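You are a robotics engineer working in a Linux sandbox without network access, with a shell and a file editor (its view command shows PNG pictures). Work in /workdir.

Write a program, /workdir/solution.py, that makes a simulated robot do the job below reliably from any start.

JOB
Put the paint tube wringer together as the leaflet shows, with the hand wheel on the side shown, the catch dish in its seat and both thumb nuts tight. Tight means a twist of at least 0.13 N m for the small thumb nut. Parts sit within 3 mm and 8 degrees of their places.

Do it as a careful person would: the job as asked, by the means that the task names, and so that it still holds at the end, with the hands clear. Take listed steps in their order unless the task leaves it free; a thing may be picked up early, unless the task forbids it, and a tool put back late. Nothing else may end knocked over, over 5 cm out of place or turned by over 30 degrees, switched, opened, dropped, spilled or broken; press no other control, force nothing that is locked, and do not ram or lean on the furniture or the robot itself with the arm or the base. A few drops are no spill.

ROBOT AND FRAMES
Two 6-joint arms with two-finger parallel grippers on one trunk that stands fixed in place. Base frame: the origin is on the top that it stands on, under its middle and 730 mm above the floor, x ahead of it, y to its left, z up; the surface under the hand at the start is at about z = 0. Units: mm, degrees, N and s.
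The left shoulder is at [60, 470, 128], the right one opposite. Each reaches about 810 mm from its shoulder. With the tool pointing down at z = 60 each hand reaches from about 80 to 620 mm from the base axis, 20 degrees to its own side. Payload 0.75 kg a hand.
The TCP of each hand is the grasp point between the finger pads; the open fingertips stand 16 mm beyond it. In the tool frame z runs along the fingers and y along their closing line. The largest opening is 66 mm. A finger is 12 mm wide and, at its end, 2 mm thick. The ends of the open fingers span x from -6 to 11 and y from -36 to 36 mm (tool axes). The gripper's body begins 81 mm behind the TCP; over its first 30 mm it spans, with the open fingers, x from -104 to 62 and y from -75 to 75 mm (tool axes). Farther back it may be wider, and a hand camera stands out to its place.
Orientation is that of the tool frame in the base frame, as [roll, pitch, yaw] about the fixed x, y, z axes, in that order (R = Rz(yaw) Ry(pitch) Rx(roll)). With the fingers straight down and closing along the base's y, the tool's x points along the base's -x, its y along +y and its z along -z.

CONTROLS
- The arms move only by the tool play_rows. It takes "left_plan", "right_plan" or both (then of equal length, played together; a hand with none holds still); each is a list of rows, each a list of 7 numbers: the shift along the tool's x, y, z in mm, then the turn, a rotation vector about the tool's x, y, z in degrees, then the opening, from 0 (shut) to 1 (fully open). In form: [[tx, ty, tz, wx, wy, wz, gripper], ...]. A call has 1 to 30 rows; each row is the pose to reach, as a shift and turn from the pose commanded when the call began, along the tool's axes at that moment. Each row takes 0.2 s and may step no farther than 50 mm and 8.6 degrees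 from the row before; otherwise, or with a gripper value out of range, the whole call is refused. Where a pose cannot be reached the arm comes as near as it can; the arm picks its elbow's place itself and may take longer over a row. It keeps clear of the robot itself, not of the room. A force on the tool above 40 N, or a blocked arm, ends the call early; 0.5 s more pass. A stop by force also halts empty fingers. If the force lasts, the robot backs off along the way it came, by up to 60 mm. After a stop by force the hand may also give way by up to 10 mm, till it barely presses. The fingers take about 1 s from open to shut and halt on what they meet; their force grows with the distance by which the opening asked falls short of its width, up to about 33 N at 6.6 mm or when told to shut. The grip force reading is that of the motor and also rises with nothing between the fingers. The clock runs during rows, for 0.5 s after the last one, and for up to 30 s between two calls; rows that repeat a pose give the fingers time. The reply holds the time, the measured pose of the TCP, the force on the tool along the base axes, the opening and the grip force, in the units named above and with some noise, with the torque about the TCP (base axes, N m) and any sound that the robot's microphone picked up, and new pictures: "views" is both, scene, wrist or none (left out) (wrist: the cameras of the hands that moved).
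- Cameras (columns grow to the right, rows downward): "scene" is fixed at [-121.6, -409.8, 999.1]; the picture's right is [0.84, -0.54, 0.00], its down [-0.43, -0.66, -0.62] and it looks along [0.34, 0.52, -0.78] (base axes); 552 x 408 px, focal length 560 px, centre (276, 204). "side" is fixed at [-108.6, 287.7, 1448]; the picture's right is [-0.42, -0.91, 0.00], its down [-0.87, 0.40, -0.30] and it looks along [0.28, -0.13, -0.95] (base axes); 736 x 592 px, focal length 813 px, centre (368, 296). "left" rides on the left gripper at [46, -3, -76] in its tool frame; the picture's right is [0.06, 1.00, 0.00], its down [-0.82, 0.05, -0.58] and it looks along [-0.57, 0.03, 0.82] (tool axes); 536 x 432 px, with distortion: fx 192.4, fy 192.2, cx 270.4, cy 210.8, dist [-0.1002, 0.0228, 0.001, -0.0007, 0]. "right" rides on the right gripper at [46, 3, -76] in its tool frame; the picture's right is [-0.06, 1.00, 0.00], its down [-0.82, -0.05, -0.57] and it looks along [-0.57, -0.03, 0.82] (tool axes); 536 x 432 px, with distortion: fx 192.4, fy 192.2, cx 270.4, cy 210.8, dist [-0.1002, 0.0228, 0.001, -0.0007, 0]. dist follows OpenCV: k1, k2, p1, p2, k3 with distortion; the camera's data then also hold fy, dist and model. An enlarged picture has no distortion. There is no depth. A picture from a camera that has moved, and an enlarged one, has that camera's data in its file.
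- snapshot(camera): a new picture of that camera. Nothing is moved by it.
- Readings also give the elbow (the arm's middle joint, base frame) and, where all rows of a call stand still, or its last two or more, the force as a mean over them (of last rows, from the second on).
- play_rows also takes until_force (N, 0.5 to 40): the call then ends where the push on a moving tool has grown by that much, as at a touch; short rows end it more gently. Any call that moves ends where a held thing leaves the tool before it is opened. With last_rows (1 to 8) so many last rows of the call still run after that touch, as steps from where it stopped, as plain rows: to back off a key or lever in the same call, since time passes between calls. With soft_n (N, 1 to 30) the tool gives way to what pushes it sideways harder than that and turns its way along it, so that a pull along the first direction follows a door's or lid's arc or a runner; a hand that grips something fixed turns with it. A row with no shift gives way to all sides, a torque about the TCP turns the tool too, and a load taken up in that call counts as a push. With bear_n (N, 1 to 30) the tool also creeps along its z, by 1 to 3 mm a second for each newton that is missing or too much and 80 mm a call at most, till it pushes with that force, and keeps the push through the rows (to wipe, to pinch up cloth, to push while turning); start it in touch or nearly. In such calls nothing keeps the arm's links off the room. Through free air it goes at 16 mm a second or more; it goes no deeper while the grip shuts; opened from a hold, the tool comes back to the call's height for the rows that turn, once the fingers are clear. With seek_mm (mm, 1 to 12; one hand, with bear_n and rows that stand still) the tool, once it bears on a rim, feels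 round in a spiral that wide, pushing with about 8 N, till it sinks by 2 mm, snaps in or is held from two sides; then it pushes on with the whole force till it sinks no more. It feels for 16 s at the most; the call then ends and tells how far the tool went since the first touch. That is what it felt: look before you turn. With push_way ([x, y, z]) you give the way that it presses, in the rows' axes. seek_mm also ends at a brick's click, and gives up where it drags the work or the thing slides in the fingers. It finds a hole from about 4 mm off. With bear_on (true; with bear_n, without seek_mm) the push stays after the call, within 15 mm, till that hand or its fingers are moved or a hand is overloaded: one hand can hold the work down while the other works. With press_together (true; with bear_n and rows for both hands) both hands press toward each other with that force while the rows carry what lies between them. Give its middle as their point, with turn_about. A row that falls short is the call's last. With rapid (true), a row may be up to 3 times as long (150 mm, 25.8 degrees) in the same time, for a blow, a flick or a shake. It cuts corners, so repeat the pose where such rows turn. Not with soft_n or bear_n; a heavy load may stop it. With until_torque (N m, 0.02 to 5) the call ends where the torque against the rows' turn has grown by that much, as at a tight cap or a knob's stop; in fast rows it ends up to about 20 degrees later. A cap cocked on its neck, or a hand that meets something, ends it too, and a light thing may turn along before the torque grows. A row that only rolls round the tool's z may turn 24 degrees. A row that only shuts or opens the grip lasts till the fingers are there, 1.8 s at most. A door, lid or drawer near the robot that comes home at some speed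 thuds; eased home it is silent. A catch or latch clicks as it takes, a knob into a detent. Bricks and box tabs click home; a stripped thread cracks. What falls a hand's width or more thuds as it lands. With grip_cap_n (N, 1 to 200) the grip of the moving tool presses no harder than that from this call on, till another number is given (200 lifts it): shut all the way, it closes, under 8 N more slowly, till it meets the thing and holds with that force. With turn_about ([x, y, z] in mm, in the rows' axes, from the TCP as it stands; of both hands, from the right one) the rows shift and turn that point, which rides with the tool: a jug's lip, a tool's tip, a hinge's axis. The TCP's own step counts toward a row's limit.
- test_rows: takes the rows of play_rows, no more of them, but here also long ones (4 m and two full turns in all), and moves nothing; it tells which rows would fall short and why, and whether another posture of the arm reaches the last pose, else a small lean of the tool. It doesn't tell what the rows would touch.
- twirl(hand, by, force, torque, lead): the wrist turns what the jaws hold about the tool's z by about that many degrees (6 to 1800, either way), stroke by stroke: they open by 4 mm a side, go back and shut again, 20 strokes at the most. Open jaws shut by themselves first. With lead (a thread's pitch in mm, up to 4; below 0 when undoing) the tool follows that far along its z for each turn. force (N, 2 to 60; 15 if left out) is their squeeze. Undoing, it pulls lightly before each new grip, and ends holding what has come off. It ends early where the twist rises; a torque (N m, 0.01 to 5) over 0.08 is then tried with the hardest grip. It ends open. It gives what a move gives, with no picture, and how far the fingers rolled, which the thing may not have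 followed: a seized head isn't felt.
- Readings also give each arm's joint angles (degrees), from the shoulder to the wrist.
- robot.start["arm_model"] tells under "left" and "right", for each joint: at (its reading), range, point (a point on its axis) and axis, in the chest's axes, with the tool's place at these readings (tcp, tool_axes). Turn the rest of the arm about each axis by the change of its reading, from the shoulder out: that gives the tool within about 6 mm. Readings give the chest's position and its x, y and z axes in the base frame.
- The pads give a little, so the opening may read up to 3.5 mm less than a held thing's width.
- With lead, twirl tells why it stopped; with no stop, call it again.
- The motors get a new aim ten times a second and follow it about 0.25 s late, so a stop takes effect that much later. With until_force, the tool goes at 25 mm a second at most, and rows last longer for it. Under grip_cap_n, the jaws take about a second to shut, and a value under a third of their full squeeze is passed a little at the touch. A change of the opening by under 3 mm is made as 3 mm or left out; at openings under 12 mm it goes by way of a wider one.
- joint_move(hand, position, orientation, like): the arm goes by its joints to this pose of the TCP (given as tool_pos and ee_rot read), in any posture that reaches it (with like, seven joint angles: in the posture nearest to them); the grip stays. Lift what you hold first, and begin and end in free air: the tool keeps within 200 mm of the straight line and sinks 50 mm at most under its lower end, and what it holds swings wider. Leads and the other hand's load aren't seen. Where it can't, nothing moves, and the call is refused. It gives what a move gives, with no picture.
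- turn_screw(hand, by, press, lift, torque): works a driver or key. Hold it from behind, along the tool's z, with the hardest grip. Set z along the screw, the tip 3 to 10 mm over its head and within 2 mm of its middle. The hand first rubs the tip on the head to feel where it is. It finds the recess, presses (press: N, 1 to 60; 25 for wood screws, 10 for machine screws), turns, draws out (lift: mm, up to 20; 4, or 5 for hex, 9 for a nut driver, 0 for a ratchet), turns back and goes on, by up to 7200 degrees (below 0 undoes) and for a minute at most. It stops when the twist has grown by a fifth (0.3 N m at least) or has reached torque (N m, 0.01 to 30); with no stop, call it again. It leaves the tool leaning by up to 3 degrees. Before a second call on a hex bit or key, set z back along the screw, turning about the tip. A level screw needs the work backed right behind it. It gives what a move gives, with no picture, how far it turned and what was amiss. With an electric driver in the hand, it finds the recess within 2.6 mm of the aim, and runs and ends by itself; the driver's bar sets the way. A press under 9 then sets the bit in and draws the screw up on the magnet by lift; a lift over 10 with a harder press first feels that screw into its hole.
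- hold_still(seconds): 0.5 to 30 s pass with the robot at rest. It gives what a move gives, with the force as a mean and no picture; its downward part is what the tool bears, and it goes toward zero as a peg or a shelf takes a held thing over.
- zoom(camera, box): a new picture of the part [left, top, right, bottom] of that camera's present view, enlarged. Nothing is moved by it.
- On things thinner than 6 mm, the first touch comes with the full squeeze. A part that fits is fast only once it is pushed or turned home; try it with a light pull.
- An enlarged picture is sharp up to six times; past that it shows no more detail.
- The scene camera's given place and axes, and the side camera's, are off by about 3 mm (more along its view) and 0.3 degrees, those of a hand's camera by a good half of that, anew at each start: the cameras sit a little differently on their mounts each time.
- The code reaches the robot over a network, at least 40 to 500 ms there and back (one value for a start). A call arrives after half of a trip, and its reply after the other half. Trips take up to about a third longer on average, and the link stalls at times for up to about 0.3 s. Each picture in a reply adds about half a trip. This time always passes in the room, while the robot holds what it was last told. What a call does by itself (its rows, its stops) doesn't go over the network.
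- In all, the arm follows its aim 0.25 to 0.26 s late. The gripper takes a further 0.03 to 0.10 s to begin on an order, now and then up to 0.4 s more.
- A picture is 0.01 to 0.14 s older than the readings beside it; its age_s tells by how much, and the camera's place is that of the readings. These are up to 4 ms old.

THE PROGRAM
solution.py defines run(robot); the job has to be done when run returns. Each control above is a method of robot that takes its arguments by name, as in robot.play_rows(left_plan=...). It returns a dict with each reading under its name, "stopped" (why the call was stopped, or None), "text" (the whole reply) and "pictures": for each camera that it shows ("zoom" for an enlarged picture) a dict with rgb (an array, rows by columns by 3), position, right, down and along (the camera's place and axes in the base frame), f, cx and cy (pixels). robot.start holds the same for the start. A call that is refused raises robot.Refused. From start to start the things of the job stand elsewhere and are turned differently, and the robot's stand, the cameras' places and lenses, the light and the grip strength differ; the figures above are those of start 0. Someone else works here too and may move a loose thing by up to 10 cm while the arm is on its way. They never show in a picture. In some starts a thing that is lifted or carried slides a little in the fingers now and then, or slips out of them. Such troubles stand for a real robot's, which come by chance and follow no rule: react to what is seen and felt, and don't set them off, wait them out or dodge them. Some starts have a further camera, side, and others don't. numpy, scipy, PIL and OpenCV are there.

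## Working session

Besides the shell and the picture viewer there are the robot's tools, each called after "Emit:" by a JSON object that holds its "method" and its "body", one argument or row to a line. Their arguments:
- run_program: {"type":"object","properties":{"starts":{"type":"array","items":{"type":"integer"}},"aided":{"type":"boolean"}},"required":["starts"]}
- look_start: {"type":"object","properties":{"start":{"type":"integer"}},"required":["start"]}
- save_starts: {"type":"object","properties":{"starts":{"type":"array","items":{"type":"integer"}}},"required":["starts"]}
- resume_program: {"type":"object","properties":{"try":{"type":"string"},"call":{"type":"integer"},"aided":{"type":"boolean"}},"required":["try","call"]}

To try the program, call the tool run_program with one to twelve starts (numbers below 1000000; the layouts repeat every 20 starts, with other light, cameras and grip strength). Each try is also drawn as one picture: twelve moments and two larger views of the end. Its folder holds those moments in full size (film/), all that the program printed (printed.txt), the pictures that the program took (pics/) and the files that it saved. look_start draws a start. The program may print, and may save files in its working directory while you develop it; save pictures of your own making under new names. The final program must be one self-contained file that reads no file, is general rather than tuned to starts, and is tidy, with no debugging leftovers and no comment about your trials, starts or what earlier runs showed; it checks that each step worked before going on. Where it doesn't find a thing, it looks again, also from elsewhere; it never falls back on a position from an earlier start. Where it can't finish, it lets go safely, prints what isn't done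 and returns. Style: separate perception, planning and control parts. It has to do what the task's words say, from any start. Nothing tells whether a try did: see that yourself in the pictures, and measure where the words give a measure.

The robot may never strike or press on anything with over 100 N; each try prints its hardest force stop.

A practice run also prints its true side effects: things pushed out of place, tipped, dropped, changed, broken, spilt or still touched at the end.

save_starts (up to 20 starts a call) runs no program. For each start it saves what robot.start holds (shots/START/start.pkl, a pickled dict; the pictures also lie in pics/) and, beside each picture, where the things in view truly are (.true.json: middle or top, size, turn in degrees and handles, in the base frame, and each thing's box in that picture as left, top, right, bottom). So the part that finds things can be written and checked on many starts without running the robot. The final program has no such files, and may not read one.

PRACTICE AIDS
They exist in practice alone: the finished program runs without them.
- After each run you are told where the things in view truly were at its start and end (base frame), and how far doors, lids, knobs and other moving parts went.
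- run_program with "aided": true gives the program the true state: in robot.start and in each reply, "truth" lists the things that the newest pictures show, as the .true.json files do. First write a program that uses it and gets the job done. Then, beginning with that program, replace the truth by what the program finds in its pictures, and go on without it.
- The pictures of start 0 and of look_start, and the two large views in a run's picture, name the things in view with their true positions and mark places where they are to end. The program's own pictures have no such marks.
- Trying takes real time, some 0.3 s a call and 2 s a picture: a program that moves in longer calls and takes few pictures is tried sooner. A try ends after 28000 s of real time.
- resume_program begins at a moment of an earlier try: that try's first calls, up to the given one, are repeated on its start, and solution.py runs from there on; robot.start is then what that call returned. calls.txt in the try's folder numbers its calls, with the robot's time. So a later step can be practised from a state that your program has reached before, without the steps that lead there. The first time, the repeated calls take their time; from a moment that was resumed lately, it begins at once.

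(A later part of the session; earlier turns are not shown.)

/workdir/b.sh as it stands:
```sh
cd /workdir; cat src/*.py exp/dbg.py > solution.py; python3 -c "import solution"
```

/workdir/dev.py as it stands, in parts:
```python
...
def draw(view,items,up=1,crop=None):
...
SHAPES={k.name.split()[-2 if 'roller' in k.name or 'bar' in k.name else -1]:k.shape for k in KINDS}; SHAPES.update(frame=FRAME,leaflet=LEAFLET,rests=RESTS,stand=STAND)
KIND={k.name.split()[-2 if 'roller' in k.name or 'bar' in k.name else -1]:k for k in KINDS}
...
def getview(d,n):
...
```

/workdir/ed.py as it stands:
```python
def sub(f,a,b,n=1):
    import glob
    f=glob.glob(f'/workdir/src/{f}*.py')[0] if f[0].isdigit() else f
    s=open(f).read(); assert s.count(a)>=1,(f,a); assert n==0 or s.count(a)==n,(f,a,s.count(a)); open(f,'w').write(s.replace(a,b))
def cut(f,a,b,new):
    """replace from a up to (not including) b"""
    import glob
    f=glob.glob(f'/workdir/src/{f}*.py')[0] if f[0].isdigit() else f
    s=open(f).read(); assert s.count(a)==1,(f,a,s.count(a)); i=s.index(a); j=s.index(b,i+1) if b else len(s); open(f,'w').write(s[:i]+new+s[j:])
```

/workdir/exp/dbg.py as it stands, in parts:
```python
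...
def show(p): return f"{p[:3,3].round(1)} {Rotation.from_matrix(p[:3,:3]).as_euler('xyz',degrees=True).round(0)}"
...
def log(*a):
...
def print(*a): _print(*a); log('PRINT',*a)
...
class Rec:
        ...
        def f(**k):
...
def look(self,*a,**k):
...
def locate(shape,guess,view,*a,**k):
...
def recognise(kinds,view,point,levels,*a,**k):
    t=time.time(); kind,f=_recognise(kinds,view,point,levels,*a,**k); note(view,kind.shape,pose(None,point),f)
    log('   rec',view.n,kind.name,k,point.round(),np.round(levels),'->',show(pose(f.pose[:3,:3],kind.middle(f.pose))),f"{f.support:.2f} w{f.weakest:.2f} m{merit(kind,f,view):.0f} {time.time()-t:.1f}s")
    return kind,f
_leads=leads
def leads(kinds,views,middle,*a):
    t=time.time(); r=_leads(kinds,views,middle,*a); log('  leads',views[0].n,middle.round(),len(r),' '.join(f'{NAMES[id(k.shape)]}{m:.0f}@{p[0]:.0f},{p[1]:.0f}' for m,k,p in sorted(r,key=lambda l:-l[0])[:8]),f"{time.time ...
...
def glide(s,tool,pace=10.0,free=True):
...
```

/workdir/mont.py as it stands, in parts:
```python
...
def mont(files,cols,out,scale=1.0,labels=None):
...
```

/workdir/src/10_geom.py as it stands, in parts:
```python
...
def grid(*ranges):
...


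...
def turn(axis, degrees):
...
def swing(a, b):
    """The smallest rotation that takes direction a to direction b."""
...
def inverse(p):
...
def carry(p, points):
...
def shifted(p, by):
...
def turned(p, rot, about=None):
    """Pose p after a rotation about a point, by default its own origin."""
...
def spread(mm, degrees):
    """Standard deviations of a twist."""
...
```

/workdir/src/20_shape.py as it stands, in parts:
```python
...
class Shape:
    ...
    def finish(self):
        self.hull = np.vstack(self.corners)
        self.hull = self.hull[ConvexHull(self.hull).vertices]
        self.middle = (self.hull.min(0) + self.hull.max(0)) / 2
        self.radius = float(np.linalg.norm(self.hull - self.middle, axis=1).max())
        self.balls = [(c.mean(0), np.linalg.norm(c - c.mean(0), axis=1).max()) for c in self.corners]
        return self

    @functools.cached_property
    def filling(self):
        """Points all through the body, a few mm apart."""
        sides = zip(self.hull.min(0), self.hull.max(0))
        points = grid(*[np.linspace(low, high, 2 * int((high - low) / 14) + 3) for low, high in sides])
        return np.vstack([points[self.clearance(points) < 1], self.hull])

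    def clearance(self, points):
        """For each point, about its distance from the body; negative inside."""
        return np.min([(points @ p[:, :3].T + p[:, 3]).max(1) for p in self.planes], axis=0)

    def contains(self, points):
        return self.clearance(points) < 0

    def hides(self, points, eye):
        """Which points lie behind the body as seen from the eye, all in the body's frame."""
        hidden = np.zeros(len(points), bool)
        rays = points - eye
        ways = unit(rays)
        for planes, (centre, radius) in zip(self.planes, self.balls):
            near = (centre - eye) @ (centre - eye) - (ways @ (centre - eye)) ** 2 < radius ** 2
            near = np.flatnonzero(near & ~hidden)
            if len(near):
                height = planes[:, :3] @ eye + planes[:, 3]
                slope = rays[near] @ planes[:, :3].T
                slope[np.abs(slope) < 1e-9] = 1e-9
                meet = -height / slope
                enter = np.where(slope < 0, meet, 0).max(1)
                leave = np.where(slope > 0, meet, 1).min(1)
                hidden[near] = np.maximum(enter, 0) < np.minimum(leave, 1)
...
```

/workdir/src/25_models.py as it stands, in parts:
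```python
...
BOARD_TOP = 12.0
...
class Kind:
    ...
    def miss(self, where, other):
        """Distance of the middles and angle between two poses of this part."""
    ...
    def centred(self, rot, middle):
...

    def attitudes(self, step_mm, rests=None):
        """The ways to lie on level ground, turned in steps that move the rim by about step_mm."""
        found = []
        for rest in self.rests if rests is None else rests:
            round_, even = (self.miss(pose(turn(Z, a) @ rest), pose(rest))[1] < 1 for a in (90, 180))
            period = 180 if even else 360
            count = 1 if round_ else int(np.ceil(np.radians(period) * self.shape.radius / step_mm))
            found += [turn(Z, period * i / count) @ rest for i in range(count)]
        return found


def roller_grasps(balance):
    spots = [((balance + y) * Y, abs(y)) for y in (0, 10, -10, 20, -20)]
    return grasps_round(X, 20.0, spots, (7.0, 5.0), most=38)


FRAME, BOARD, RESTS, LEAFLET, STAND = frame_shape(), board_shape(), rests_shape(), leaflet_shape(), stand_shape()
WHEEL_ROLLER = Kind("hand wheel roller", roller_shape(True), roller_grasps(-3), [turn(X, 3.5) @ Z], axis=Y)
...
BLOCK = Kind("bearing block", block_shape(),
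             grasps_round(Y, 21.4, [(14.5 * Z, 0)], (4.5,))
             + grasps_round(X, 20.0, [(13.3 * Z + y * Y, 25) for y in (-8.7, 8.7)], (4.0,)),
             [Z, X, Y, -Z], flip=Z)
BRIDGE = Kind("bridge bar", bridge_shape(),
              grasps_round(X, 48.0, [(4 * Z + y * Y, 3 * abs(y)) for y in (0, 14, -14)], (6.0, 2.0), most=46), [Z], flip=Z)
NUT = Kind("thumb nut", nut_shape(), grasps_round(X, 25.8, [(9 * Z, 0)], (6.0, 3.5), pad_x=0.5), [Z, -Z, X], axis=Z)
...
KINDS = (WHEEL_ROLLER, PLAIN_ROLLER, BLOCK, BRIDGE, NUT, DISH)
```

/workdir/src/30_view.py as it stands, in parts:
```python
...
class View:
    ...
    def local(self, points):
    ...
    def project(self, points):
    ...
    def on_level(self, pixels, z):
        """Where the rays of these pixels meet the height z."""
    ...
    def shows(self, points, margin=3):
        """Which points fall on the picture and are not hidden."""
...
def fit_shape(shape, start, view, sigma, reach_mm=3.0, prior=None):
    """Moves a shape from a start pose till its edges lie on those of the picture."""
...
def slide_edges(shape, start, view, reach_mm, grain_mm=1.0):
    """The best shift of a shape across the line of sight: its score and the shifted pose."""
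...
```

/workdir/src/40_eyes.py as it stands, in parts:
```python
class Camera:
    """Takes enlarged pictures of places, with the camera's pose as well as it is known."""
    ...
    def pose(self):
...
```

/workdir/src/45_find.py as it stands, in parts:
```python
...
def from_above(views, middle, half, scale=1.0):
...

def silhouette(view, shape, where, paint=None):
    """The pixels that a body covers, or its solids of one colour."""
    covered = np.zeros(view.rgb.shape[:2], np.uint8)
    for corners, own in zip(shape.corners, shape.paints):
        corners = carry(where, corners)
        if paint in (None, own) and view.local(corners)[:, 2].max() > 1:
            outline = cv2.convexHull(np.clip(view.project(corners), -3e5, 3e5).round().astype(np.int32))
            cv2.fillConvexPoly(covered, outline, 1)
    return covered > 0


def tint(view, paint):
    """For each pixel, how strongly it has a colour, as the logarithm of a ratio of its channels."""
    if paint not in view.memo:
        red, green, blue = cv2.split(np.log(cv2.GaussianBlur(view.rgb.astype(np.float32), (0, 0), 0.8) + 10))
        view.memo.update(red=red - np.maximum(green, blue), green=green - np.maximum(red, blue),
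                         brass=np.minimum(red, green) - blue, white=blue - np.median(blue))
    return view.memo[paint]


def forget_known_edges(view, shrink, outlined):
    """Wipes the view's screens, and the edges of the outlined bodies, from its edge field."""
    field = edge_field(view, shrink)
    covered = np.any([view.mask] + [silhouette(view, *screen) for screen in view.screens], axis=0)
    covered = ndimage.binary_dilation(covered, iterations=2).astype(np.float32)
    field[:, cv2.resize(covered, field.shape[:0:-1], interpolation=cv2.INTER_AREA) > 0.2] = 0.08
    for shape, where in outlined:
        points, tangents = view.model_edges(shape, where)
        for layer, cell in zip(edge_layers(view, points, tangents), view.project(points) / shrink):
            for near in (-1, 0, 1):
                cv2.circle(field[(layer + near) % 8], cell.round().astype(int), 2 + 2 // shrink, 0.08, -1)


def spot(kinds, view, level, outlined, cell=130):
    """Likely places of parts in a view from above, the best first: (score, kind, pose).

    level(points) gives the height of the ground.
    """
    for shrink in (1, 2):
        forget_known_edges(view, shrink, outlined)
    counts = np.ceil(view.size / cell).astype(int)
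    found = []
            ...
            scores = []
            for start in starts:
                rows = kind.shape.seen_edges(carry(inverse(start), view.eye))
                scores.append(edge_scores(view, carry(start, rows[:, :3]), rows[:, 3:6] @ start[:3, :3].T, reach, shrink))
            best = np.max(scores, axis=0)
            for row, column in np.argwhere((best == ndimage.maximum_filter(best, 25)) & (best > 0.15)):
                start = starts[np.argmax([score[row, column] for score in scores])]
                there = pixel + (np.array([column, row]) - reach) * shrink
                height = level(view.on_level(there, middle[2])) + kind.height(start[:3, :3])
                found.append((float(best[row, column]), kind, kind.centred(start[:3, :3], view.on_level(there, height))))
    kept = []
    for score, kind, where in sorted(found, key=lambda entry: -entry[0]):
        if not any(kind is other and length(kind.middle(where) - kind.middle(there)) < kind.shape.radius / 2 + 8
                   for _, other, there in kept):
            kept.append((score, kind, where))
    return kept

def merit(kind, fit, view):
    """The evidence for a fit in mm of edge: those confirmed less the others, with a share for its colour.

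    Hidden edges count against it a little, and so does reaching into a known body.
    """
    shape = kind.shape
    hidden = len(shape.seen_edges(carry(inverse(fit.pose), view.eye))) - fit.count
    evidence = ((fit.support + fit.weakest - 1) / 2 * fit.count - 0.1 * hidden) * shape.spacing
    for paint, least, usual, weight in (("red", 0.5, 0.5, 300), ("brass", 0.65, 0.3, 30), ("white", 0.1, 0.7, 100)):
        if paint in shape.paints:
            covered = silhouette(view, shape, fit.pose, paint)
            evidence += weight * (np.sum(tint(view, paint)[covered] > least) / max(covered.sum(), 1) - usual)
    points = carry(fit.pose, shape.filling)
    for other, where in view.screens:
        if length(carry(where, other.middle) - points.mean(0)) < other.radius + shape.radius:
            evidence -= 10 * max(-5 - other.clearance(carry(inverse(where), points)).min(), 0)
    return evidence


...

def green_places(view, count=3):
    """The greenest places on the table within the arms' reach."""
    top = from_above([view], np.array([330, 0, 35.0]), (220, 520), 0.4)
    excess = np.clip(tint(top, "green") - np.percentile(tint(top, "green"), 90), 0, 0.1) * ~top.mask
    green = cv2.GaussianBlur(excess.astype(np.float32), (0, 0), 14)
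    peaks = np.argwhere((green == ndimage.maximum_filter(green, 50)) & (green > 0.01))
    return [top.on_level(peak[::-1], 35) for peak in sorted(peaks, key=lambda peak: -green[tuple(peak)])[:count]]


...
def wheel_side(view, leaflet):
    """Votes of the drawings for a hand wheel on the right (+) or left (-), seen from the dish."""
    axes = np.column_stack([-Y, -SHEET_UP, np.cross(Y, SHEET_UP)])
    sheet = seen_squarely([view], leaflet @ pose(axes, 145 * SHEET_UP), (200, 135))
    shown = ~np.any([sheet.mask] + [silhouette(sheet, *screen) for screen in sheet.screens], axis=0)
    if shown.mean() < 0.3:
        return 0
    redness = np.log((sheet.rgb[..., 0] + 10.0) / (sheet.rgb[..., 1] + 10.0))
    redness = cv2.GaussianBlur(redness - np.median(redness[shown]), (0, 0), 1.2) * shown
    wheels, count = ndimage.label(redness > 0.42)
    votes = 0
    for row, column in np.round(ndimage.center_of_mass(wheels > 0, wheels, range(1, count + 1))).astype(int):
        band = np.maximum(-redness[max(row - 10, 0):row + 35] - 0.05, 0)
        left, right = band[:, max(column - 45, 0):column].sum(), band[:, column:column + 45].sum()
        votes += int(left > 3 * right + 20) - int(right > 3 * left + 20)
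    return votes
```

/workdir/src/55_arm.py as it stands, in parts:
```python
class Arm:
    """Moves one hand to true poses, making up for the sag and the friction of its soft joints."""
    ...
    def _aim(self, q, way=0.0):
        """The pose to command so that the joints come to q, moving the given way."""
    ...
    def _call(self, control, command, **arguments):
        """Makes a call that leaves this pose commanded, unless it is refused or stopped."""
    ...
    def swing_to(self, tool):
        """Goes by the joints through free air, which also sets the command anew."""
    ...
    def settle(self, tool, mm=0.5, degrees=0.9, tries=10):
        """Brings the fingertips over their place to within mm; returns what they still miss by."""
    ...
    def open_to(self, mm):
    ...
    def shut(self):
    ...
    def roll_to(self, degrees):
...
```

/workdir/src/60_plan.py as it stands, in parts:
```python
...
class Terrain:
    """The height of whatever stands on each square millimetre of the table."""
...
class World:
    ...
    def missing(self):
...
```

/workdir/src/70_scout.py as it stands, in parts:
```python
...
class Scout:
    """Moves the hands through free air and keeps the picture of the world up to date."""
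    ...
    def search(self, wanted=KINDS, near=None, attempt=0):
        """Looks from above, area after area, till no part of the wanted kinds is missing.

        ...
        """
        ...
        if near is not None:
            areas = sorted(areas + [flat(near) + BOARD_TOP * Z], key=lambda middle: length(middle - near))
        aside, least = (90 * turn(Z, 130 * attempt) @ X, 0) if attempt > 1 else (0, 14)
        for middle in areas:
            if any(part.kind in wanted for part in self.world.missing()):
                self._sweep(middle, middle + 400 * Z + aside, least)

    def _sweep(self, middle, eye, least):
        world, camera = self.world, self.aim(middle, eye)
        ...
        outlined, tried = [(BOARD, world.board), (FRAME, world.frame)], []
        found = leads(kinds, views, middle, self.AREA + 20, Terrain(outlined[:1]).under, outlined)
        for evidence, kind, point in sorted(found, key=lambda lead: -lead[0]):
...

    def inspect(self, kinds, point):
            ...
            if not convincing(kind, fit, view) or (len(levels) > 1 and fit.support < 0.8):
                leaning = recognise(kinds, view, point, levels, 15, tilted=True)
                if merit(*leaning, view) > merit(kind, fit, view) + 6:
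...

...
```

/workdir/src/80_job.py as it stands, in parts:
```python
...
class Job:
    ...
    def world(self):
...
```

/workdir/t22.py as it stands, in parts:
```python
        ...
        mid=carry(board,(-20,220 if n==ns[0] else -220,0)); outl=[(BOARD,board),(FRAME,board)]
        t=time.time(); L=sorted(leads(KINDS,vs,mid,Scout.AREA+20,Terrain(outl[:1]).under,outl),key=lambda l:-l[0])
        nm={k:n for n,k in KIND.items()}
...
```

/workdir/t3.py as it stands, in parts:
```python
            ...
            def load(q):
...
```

```bash
cd /workdir && cat > t24.py <<'E'
from dev import *
d='021_start68'
vs=[getview(d,80+i) for i in range(4)]
top=from_above(vs,np.array([315,87,12.]),Scout.AREA+20)
b=np.clip(tint(top,'brass')*200,0,255).astype(np.uint8)
v=getview(d,404)
mont([top.rgb,np.dstack([b,b,b*(b>130)]),draw(v,[(BLOCK.shape,v.rec['fits'][-1][2])])],3,'v/a.png',0.9)
E
python3 t24.py; python3 mont.py v/b.png 7 0.36 shots/*/pics/000_scene.png
```

```text
(no output)
```

View /workdir/v/a.png

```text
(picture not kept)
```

View /workdir/v/b.png

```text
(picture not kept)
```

```bash
cd /workdir && python3 - <<'E'
from ed import sub,cut
sub('20','''    def clearance(self, points):''','''    def painted(self, paint):
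        """Points inside the solids of one colour."""
        return np.vstack([corners.mean(0) + share * (corners - corners.mean(0)) for share in (0.5, 0.8)
                          for corners, own in zip(self.corners, self.paints) if own == paint])

    def clearance(self, points):''')
sub('25','[Z, X, Y, -Z], flip=Z)','[Z, X, Y, -Z, turn(Y, 44) @ Z, turn(X, 61) @ Z], flip=Z)')
cut('25','    def attitudes','def roller_grasps','''    @functools.cached_property
    def leans(self):
        """The other ways up, some 20 degrees apart, that the part has when it leans on something."""
        ups, apart = [rest[2] for rest in self.rests], np.radians(28 - self.shape.radius / 8)
        for bearing, slope in grid(range(0, 360, 6), range(0, 180, 3)):
            up = turn(Z, bearing + 90) @ turn(Y, slope) @ Z
            if np.max(self.twins[:, :3, :3] @ up @ np.transpose(ups)) < np.cos(apart):
                ups.append(up)
        return [swing(up, Z) for up in ups[len(self.rests):]]

    def attitudes(self, rests, step_mm):
        """These ways up, each turned about the vertical in steps that move the rim by about step_mm."""
        found = []
        for rest in rests:
            round_, even = (self.miss(pose(turn(Z, a) @ rest), pose(rest))[1] < 1 for a in (90, 180))
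            period = 180 if even else 360
            count = 1 if round_ else int(np.ceil(np.radians(period) * self.shape.radius / step_mm))
            found += [turn(Z, period * i / count) @ rest for i in range(count)]
        return found


''')
cut('45','def silhouette','def tint','''def silhouette(view, shape, where):
    """The pixels that a body covers."""
    covered = np.zeros(view.rgb.shape[:2], np.uint8)
    for corners in shape.corners:
        corners = carry(where, corners)
        if view.local(corners)[:, 2].max() > 1:
            outline = cv2.convexHull(np.clip(view.project(corners), -3e5, 3e5).round().astype(np.int32))
            cv2.fillConvexPoly(covered, outline, 1)
    return covered > 0


def screened(view, margin):
    """The pixels of a joined view that are missing or show a known body, with a margin."""
    covered = np.any([view.mask] + [silhouette(view, *screen) for screen in view.screens], axis=0)
    return ndimage.binary_dilation(covered, iterations=margin)


''')
cut('45','''    covered = np.any([view.mask] + [silhouette(view, *screen) for screen in view.screens], axis=0)
    covered = ndim''','''    field[:, cv2.resize''','''    covered = screened(view, 2).astype(np.float32)
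''')
sub('45','shown = ~np.any([sheet.mask] + [silhouette(sheet, *screen) for screen in sheet.screens], axis=0)','shown = ~screened(sheet, 1)')
sub('45','def spot(kinds, view, level, outlined, cell=130):','def spot(kinds, view, level, outlined, leaning, cell=130):')
sub('45','''    found = []
    for pixel in (grid(range(counts[0]), range(counts[1])) + 0.5) * view.size / counts:
        middle = view.on_level(pixel, BOARD_TOP + 10)
        for kind in kinds:
            shrink = 1 if kind.shape.radius < 40 else 2
            reach = int((view.size / counts).max() / 2 / shrink) + 2
            starts = [kind.centred(rot, middle) for rot in kind.attitudes(2.4 * shrink)]
''','''    found = []
    for kind in kinds:
        shrink = 1 if kind.shape.radius < 40 else 2
        reach = int((view.size / counts).max() / 2 / shrink) + 2
        attitudes = kind.attitudes(kind.rests + (kind.leans if leaning and kind.shape.radius > 20 else []), 2.4 * shrink)
        for pixel in (grid(range(counts[0]), range(counts[1])) + 0.5) * view.size / counts:
            starts = [kind.centred(rot, view.on_level(pixel, BOARD_TOP + kind.height(rot))) for rot in attitudes]
''')
sub('45','level(view.on_level(there, middle[2]))','level(view.on_level(there, BOARD_TOP + 10))')
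cut('45','''            covered = silhouette(view, shape, fit.pose, paint)''','''    points = carry(fit.pose, shape.filling)''','''            points = carry(fit.pose, shape.painted(paint))
            columns, rows = view.project(points[view.shows(points)]).round().astype(int).T
            evidence += weight * np.sum((tint(view, paint)[rows, columns] > least) - usual) / len(points)
''')
cut('45','def leads(','def green_places','''def brass_spots(view):
    """The places of brass that no known body accounts for, in a view from above."""
    brass = (tint(view, "brass") > 0.75) & ~screened(view, 4)
    spots, count = ndimage.label(ndimage.binary_opening(brass, np.ones((6, 6))))
    return [view.on_level(pixel[::-1], BOARD_TOP + 10) for pixel in ndimage.center_of_mass(brass, spots, range(1, count + 1))]


def leads(kinds, views, middle, half, level, outlined, leaning):
    """Where parts of these kinds seem to lie in an area: (evidence, kind, point)."""
    coarse, sharp = (from_above(views, middle, half, scale) for scale in (1.0, 1.6))
    sharp.screens += outlined
    sigma = spread(12, 12) if leaning else spread((10, 10, 6), (4, 4, 10))
    fits = [(kind, fit_shape(kind.shape, where, sharp, sigma, 4))
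            for _, kind, where in spot(kinds, coarse, level, outlined, leaning)[:80]]
    return ([(merit(kind, fit, sharp), kind, kind.middle(fit.pose)) for kind, fit in fits if fit.support > 0.4]
            + [(15, BLOCK, point) for point in brass_spots(coarse)])


def recognise(kinds, view, point, levels, reach_mm, leaning=False):
    """Which of these kinds lies near a point, on ground of one of these heights: (kind, fit)."""
    results = []
    for kind in kinds:
        grain = float(np.clip(kind.shape.radius / 30, 0.6, 1.6))
        sigma = spread((15, 15, 8), (10, 10, 15)) if kind.shape.radius > 40 or leaning else spread((15, 15, 3), (3, 3, 15))
        for rest, level in itertools.product(kind.leans if leaning else kind.rests, levels):
            height = level + kind.height(rest)
            middle = view.on_level(view.project(point), height)
            slides = [slide_edges(kind.shape, kind.centred(rot, middle), view, reach_mm, grain)
                      for rot in kind.attitudes([rest], 3 * grain)]
            for _, start in sorted(slides, key=lambda slide: -slide[0])[:3 if leaning else 5]:
                start = kind.centred(start[:3, :3], view.on_level(view.project(kind.middle(start)), height))
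                results.append((kind, fit_shape(kind.shape, start, view, sigma, 3 * grain), sigma, start))
    results.sort(key=lambda result: -merit(*result[:2], view))
    finals = [(kind, fit_shape(kind.shape, fit.pose, view, sigma, 1.5, start)) for kind, fit, sigma, start in results[:4]]
    return max(finals, key=lambda result: merit(*result, view))


''')
sub('70','tilted=True','leaning=True')
sub('70','''        aside, least = (90 * turn(Z, 130 * attempt) @ X, 0) if attempt > 1 else (0, 14)
        for middle in areas:
            if any(part.kind in wanted for part in self.world.missing()):
                self._sweep(middle, middle + 400 * Z + aside, least)

    def _sweep(self, middle, eye, least):''','''        aside = 90 * turn(Z, 130 * attempt) @ X * (attempt > 1)
        for rank, middle in enumerate(areas):
            if any(part.kind in wanted for part in self.world.missing()):
                self._sweep(middle, middle + 400 * Z + aside, thorough=rank + 1 < attempt)

    def _sweep(self, middle, eye, thorough):''')
sub('70','Terrain(outlined[:1]).under, outlined)','Terrain(outlined[:1]).under, outlined, thorough)\n        least = -30 if thorough else 14')
sub('exp/dbg.py',"log('   rec',view.n,kind.name,k,","log('   rec',view.n,kind.name,'L'*len(k),")
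sub('t22.py','under,outl)','under,outl,False)')
E
cat > t25.py <<'E'
from dev import *
for k in KINDS:
    t=time.time(); print(k.name,len(k.leans),round(time.time()-t,1))
d='021_start68'
vs=[getview(d,80+i) for i in range(4)]
board=dict(vs[0].rec['screens'])['rests']; outl=[(BOARD,board),(FRAME,board)]
for kinds,lean in (([BLOCK],False),([BRIDGE],True),([WHEEL_ROLLER],True)):
    t=time.time(); print([(round(m),k.name,p.round()) for m,k,p in leads(kinds,vs,np.array([315,87,12.]),Scout.AREA+20,Terrain(outl[:1]).under,outl,lean)],time.time()-t)
v=getview(d,404)
for lean in (False,True):
    t=time.time(); k,f=recognise((BLOCK,NUT),v,np.array([316,114,20.]),[12],15,lean); print(k.name,show(f.pose),f.support,merit(k,f,v),time.time()-t)
for d,n in (('021_start68',52),('021_start64',43),('021_start64',22)):
    v=getview(d,n); nm,g,w,s=v.rec['fits'][-1]; f=fit_shape(SHAPES[nm],w,v,spread(1,1)); print(nm,merit(KIND[nm],f,v))
E
python3 t25.py & python3 t22.py 021_start64 021_start68 021_start72; wait;  grep -h 'stroke\|nut height' runs/021_start64/log.txt | tail -16 | cut -c10-220
```

```text
021_start64 21 13s +wheel267 +block90 +block61 +plain45 ~nut25 +block15 +block15 ~nut-2
021_start64 29 13s +bridge226 +dish156 +nut63 +nut57 -bridge26
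021_start68 18 12s +plain70 +nut58 +block48 +block31 +block15 ~nut14 ~nut-3 +nut-56
021_start68 26 12s +bridge214 +dish149 +nut75 +nut74 ~block15 ~block15
021_start72 18 12s +wheel255 +block47 +plain40 +block34
021_start72 26 13s +bridge223 +dish161 +nut51 +nut28 ~block15 ~block10 ~block2
hand wheel roller 8 0.1
plain roller 3 0.1
bearing block 20 0.1
bridge bar 40 0.2
thumb nut 4 0.1
catch dish 5 0.1
[(66, 'bearing block', array([313., 110.,  19.])), (-38, 'bearing block', array([ 379., -182.,   24.])), (15, 'bearing block', array([315., 110.,  22.]))] 7.119089603424072
[(-44, 'bridge bar', array([287., 128.,  65.])), (-83, 'bridge bar', array([239., 119.,  72.])), (-83, 'bridge bar', array([178., 160.,  75.])), (-132, 'bridge bar', array([362., -72.,  66.])), (-82, 'bridge bar', array([ 321., -168.,   40.])), (-88, 'bridge bar', array([184.,  47.,  26.])), (-63, 'bridge bar', array([383.,   6.,  64.])), (15, 'bearing block', array([315., 110.,  22.]))] 55.85717034339905
[(-174, 'hand wheel roller', array([311., 114.,  72.])), (15, 'bearing block', array([315., 110.,  22.]))] 21.25096344947815
bearing block [306.98 108.04  15.18] [   0.51  -46.19 -167.29] 0.8926258461928945 101.66126585600614 1.2863361835479736
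bearing block [315.12 102.7   21.63] [-47.42  69.85  56.3 ] 0.5026262117224959 5.7603141450998425 3.7704644203186035
wheel 64.87763797613515
wheel 67.98572320628028
6    nut height 3.7 left (18s/10.6)
0    stroke 330.0 idle 0.13 [-1] open 24.7 drift [-2.5  1.9 -0.6] [([344.0, -89.0, 95.0], 76.0), ([374.0, 2.0, 100.0], -101.0)] [([333.0, -44.0, 56.0], -89.0)] (4s/6.4)
5    nut height 3.5 left (7s/5.8)
9    stroke 330.0 idle 0.10 [-3] open 24.7 drift [-1.9  0.9 -0.8] [([344.0, -87.0, 95.0], 76.0), ([373.0, 4.0, 99.0], -71.0)] [([332.0, -43.0, 56.0], -88.0)] (4s/6.1)
5    nut height 2.5 left (7s/6.4)
3    stroke 23.5 idle 0.09 [ 4  2  7  6  4  7  4  5  5  4  5  6 -1  6] open 24.7 drift [-2.5  1.8 -0.7] [([345.0, -86.0, 95.0], 78.0), ([371.0, 6.0, 98.0], -40.0)] [([332.0, -41.0, 56.0], -86.0)] (18s/28.0)
7    nut height 2.3 left (15s/8.4)
5    stroke 23.5 idle 0.10 [6 7 3 6 3 5 4 6 1 6 0 4 2 2] open 24.7 drift [-1.   1.1 -0.9] [([345.0, -85.0, 95.0], 79.0), ([370.0, 8.0, 97.0], -8.0)] [([331.0, -41.0, 56.0], -86.0)] (18s/27.2)
8    nut height 1.0 left (5s/4.9)
6    stroke 23.5 idle 0.11 [4 0 4 1 4 6 3 0 3 2 4 6 1 4] open 24.7 drift [-1.9  1.5 -0.6] [([345.0, -83.0, 95.0], 80.0), ([368.0, 10.0, 96.0], 25.0)] [([331.0, -39.0, 56.0], -84.0)] (18s/29.1)
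4    nut height 0.0 left (9s/8.2)
2    stroke 23.5 idle 0.11 [ 2  2  3  2  4  1 -1  0  3  2  1  1  2  2] open 24.7 drift [-1.5  1.  -1. ] [([345.0, -82.0, 95.0], 81.0), ([367.0, 11.0, 96.0], 58.0)] [([330.0, -38.0, 56.0], -83.0)] (18s/33.9)
0    nut height 0.0 left (9s/7.8)
3    stroke 23.5 idle 0.11 [ 6  5  2  3  0 -1  0  7 32 13] open 24.3 drift [-0.6 -1.1 -0.4] [([346.0, -81.0, 95.0], 82.0), ([366.0, 13.0, 95.0], -141.0)] [([330.0, -37.0, 56.0], -82.0)] (13s/23.0)
5    nut height 0.0 left (14s/9.3)
0    stroke 4 idle 0.11 [34 15 31 14 29 18 20 17  3  5 21 31 20 34 19 31 19 25 18  1] open 24.3 drift [ 5.5  3.7 -0.3] [([346.0, -80.0, 95.0], 82.0), ([366.0, 13.0, 95.0], -147.0)] [([330.0, -37.0, 56.0], -82.0)Traceback (most recent call last):
  File "/workdir/t25.py", line 13, in <module>
    v=getview(d,n); nm,g,w,s=v.rec['fits'][-1]; f=fit_shape(SHAPES[nm],w,v,spread(1,1)); print(nm,merit(KIND[nm],f,v))
                             ~~~~~~~~~~~~~^^^^
IndexError: list index out of range
```

```bash
cd /workdir && grep -h 'stroke\|DONE th' runs/021_start72/log.txt | sed -n 6,9p | cut -c1-220; n=$(grep -m1 'stroke 4' runs/021_start72/log.txt | awk '{print $1}'); sed -n "$n,$((n+6))p" runs/021_start72/calls.txt; cat > solution.py <<'E'
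import numpy as np
from scipy.spatial.transform import Rotation
def run(robot):
    side='left' if robot.start['left_opening']<50 else 'right'
    def roll(d,g,wait=1):
        n=int(abs(d)/20)+1
        rows=[[0,0,0,0,0,d*(i+1)/n,g] for i in range(n)]
        r=robot.play_rows(**{side+'_plan':rows+rows[-1:]*wait})
        z=Rotation.from_euler('xyz',r[side+'_ee_rot'],degrees=True).as_matrix()[:,2]
        y=[t['yaw'] for t in r['truth'] if 'nut' in t['name'] and t['centre'][2]>50]; f=[t['yaw'] for t in r['truth'] if 'frame' in t['name']]
        return f"{-np.dot(r[side+'_wrist_torque'],z)*100:.0f}@{y[0]-f[0] if y and f else 0:.0f}"
    print('idle',[roll(d,.62) for d in (-4,-4,4,4,0,0)])
    roll(0,0); roll(0,0)
    print('undo',*[roll(-2,0,4) for _ in range(24)])
    print('redo',*[roll(2,0,8) for _ in range(26)])
E
```

```text
 369   654    stroke 23.5 idle 0.12 [6 2 3 9 4 2 1 3 2 4 4 3 1 1] open 24.4 drift [-0.4 -0.2 -0.9] [([342.0, 11.0, 96.0], -106.0)] [([333.0, 56.0, 56.0], -91.0)] (16s/27.7)
 390   680    stroke 23.5 idle 0.12 [ 2  5  6  4  6 -1 -1  3 33 14] open 24.6 drift [-0.7 -2.5 -0.4] [([342.0, 11.0, 95.0], 43.0)] [([333.0, 56.0, 56.0], -91.0)] (12s/21.0)
 414   710    stroke 4 idle 0.12 [30 14 26 25 19 13  8 24 37 18 36 21] open 24.4 drift [ 1.6  0.9 -0. ] [([341.0, 11.0, 95.0], 37.0)] [([333.0, 56.0, 56.0], -91.0)] (14s/22.7)
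 419   718 DONE thumb nut frame [359.5  56.4  12. ] [ 0.  0. -1.] (278s/298.8)
414 709.8 s play_rows
415 711.0 s play_rows
416 711.9 s play_rows
417 713.0 s play_rows
418 716.2 s play_rows
419 717.5 s play_rows
420 722.2 s play_rows
```

Emit:
{"method": "resume_program", "body": {
  "try": "021_start72",
  "call": 417,
  "aided": true
}}

```text
start 72: the program ran to its end; ended at 831 s after 58 calls; force stops 0; side effects: wringer nut1 is still touched; picture: runs/022_start72/film.png
truly, at the start (base frame, mm): hand wheel roller middle [231.0, 139.0, 25.0], turned 86.0 degrees; plain roller middle [385.0, 260.0, 30.0], turned -90.0 degrees; bearing block middle [218.0, 260.0, 22.0], turned 137.0 degrees; bearing block middle [324.0, 273.0, 22.0], turned -54.0 degrees; bridge bar middle [385.0, -140.0, 26.0], turned -90.0 degrees; catch dish middle [261.0, -41.0, 21.0], turned -179.0 degrees; small thumb nut middle [191.0, -31.0, 10.0], turned -56.0 degrees; small thumb nut middle [308.0, -346.0, 19.0], turned 46.0 degrees; wringer frame middle [334.0, 55.0, 56.0], turned -90.0 degrees; tube wringer board middle [340.0, 55.0, 15.0], turned -90.0 degrees; tube wringer leaflet middle [607.0, 88.0, 133.0], turned -90.0 degrees
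truly, at the end (base frame, mm): hand wheel roller middle [358.0, 46.0, 36.0], turned -91.0 degrees; plain roller middle [359.0, 56.0, 56.0], turned -91.0 degrees; bearing block middle [358.0, 10.0, 69.0], turned 89.0 degrees; bearing block middle [360.0, 100.0, 69.0], turned -91.0 degrees; bridge bar middle [358.0, 56.0, 84.0], turned -92.0 degrees; catch dish middle [261.0, -41.0, 21.0], turned -179.0 degrees; small thumb nut middle [190.0, -31.0, 9.0], turned -54.0 degrees; small thumb nut middle [342.0, 11.0, 95.0], turned 35.0 degrees; wringer frame middle [333.0, 56.0, 56.0], turned -91.0 degrees; tube wringer board middle [340.0, 55.0, 15.0], turned -90.0 degrees; tube wringer leaflet middle [607.0, 88.0, 133.0], turned -90.0 degrees
idle ['-15@128', '-16@128', '9@128', '13@128', '12@128', '13@128']
undo -15@128 -21@128 -23@128 -27@129 -26@130 -23@132 -31@134 -29@136 -24@138 -19@140 -21@142 -17@144 -20@146 -18@148 -14@150 -10@152 -13@154 -15@156 -14@158 -16@160 -13@162 -42@164 -52@164 -29@164
redo 12@164 10@162 12@160 12@158 15@156 14@154 15@152 15@150 15@148 17@146 17@145 19@143 20@141 22@139 25@138 25@137 27@135 22@134 24@132 33@131 26@130 30@129 33@127 32@127 28@126 29@126
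```

```bash
cd /workdir; python3 - <<'E'
import pickle
s=pickle.load(open('shots/12/start.pkl','rb'))
open('exp/res.py','w').write('''
ARM_MODEL=%r
np.set_printoptions(precision=2,suppress=True,linewidth=200)
class Res:
    def __init__(s,robot):
        s.r=robot; s.Refused=robot.Refused; s.start=dict(robot.start); s.start['arm_model']=ARM_MODEL; s.truth=s.start.get('truth')
        s.start['pictures']={c:robot.snapshot(camera=c)['pictures'][c] for c in ('left','right','scene')}
    def __getattr__(s,n):
        def f(**k):
            r=getattr(s.r,n)(**k); s.truth=r.get('truth',s.truth); s.last=r; return r
        return f
'''%({k:{a:v[a] for a in('point','tcp')} for k,v in s['arm_model'].items() if k in('left','right')},))
E
cat > exp/n1.py <<'E'
def run(robot):
    R=Res(robot); side='left' if robot.start['left_opening']<50 else 'right'
    arm=Arm(R,side); arm.grip=42/66; cam=Camera(R,side,arm)
    def yaw():
        y=[t['yaw'] for t in R.truth if 'nut' in t['name'] and t['centre'][2]>50]; f=[(t['yaw'],t['centre'][:2]) for t in R.truth if 'frame' in t['name']]
        return y[0]-f[0][0] if y and f else 0
    arm.command=arm._aim(arm.q)
    arm.glide(shifted(arm.tool,25*Z),5); arm.swing_to(arm.tool); arm.roll_to(-100)
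    def see(guess):
        v=cam.look(carry(guess,NUT.shape.hull),10); return locate(NUT.shape,guess,v,spread(5,3),10).pose
    nut=see(arm.tool@pose(turn(X,180),(2,0,45.5)))
    def grip(px,tipz):
        nonlocal nut
        for i in range(2):
            tool=pose(swing(arm.tool[:3,2],-nut[:3,2])@arm.tool[:3,:3],carry(nut,(tipz+16)*Z))@pose(None,-px*X)
            arm.glide(tool,5); arm.settle(tool,.5,1.5,5); nut=see(nut)
        arm.shut(); nut=see(nut)
        return (inverse(arm.tool)@nut)[:3,3], arm.opening, R.last.get(side+'_grip_force')
    def about(d,px,n=1,wait=1):
        rows=[]
        for i in range(n):
            p=turned(pose(),turn(Z,d*(i+1)/n),px*X); rows.append([*map(float,p[:3,3]),0,0,d*(i+1)/n,arm.grip])
        arm._call(R.play_rows,arm.command@p,**{side+'_plan':rows+rows[-1:]*wait}); return f"{arm.twist*100:.0f}@{yaw():.0f}"
    for px,tipz,step,n in ((0.5,4.5,8,5),(3.5,4.5,8,5),(0.5,8.5,8,5),(0.5,1.0,8,5),(3.5,1.0,8,5),(0.5,4.5,20,2),(0.5,1.0,20,2)):
        g=grip(px,tipz); out=[f"{yaw():.0f}"]
        for k in range(3):
            if yaw()<140: out.append(about(yaw()-143,0,2))
        out.append('|')
        out+=[about(step,0) for _ in range(n)]+[about(0,0)]
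        nut=see(nut)
        print(px,tipz,*g,*out,(inverse(arm.tool)@nut)[:3,3],arm.opening)
        arm.roll(-1); arm.glide(arm.tool,free=False); arm.open_to(42); nut=see(nut)
E
cat src/*.py exp/res.py exp/n1.py > solution.py
```

```text
(no output)
```

Emit:
{"method": "resume_program", "body": {
  "try": "021_start72",
  "call": 417,
  "aided": true
}}

```text
start 72: the program crashed; ended at 898 s after 156 calls; force stops 0; side effects: wringer nut1 is still touched; picture: runs/023_start72/film.png
truly, at the start (base frame, mm): hand wheel roller middle [231.0, 139.0, 25.0], turned 86.0 degrees; plain roller middle [385.0, 260.0, 30.0], turned -90.0 degrees; bearing block middle [218.0, 260.0, 22.0], turned 137.0 degrees; bearing block middle [324.0, 273.0, 22.0], turned -54.0 degrees; bridge bar middle [385.0, -140.0, 26.0], turned -90.0 degrees; catch dish middle [261.0, -41.0, 21.0], turned -179.0 degrees; small thumb nut middle [191.0, -31.0, 10.0], turned -56.0 degrees; small thumb nut middle [308.0, -346.0, 19.0], turned 46.0 degrees; wringer frame middle [334.0, 55.0, 56.0], turned -90.0 degrees; tube wringer board middle [340.0, 55.0, 15.0], turned -90.0 degrees; tube wringer leaflet middle [607.0, 88.0, 133.0], turned -90.0 degrees
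truly, at the end (base frame, mm): hand wheel roller middle [353.0, 50.0, 36.0], turned -96.0 degrees; plain roller middle [354.0, 59.0, 56.0], turned -96.0 degrees; bearing block middle [350.0, 14.0, 69.0], turned 84.0 degrees; bearing block middle [359.0, 103.0, 69.0], turned -96.0 degrees; bridge bar middle [354.0, 59.0, 84.0], turned -96.0 degrees; catch dish middle [261.0, -41.0, 21.0], turned -179.0 degrees; small thumb nut middle [190.0, -31.0, 9.0], turned -54.0 degrees; small thumb nut middle [334.0, 16.0, 95.0], turned 30.0 degrees; wringer frame middle [328.0, 62.0, 56.0], turned -96.0 degrees; tube wringer board middle [340.0, 55.0, 15.0], turned -90.0 degrees; tube wringer leaflet middle [607.0, 88.0, 133.0], turned -90.0 degrees
0.5 4.5 [ 0.32  2.34 20.74] 24.3 None 128 -38@134 -22@143 | 20@139 42@133 52@128 48@127 29@126 25@126 [-2.21  2.2  20.79] 24.3
3.5 4.5 [ 3.47  2.65 21.73] 24.8 None 126 -31@126 -28@140 | 39@136 50@131 49@128 38@127 25@127 27@127 [ 7.    2.2  21.66] 24.6
0.5 8.5 [ 1.35  2.03 25.51] 24.4 None 127 -28@142 | 13@141 44@136 52@130 50@127 18@126 12@126 [-1.93  2.02 25.25] 24.4
0.5 1.0 [ 0.35  1.74 18.41] 24.8 None 126 -40@126 -33@140 | 35@137 47@132 49@127 42@127 31@127 23@126 [-3.44  1.9  18.51] 24.1
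3.5 1.0 [ 2.88  2.32 16.51] 24.7 None 126 -18@127 -37@135 -29@143 | 30@139 46@133 55@128 48@125 29@125 27@125 [-1.88  2.07 16.16] 24.3
Traceback (most recent call last):
  File "solution.py", line 2132, in run
    out+=[about(step,0) for _ in range(n)]+[about(0,0)]
          ~~~~~^^^^^^^^
  File "solution.py", line 2126, in about
    arm._call(R.play_rows,arm.command@p,**{side+'_plan':rows+rows[-1:]*wait}); return f"{arm.twist*100:.0f}@{yaw():.0f}"
    ~~~~~~~~~^^^^^^^^^^^^^^^^^^^^^^^^^^^^^^^^^^^^^^^^^^^^^^^^^^^^^^^^^^^^^^^^
  File "solution.py", line 1171, in _call
    raise Setback(f"the {self.side} arm stopped: {reply['stopped']}")
<run_path>.Setback: the left arm stopped: stopped in row 2 (left hand): the held thing left the tool; the commanded pose is now the measured one
```

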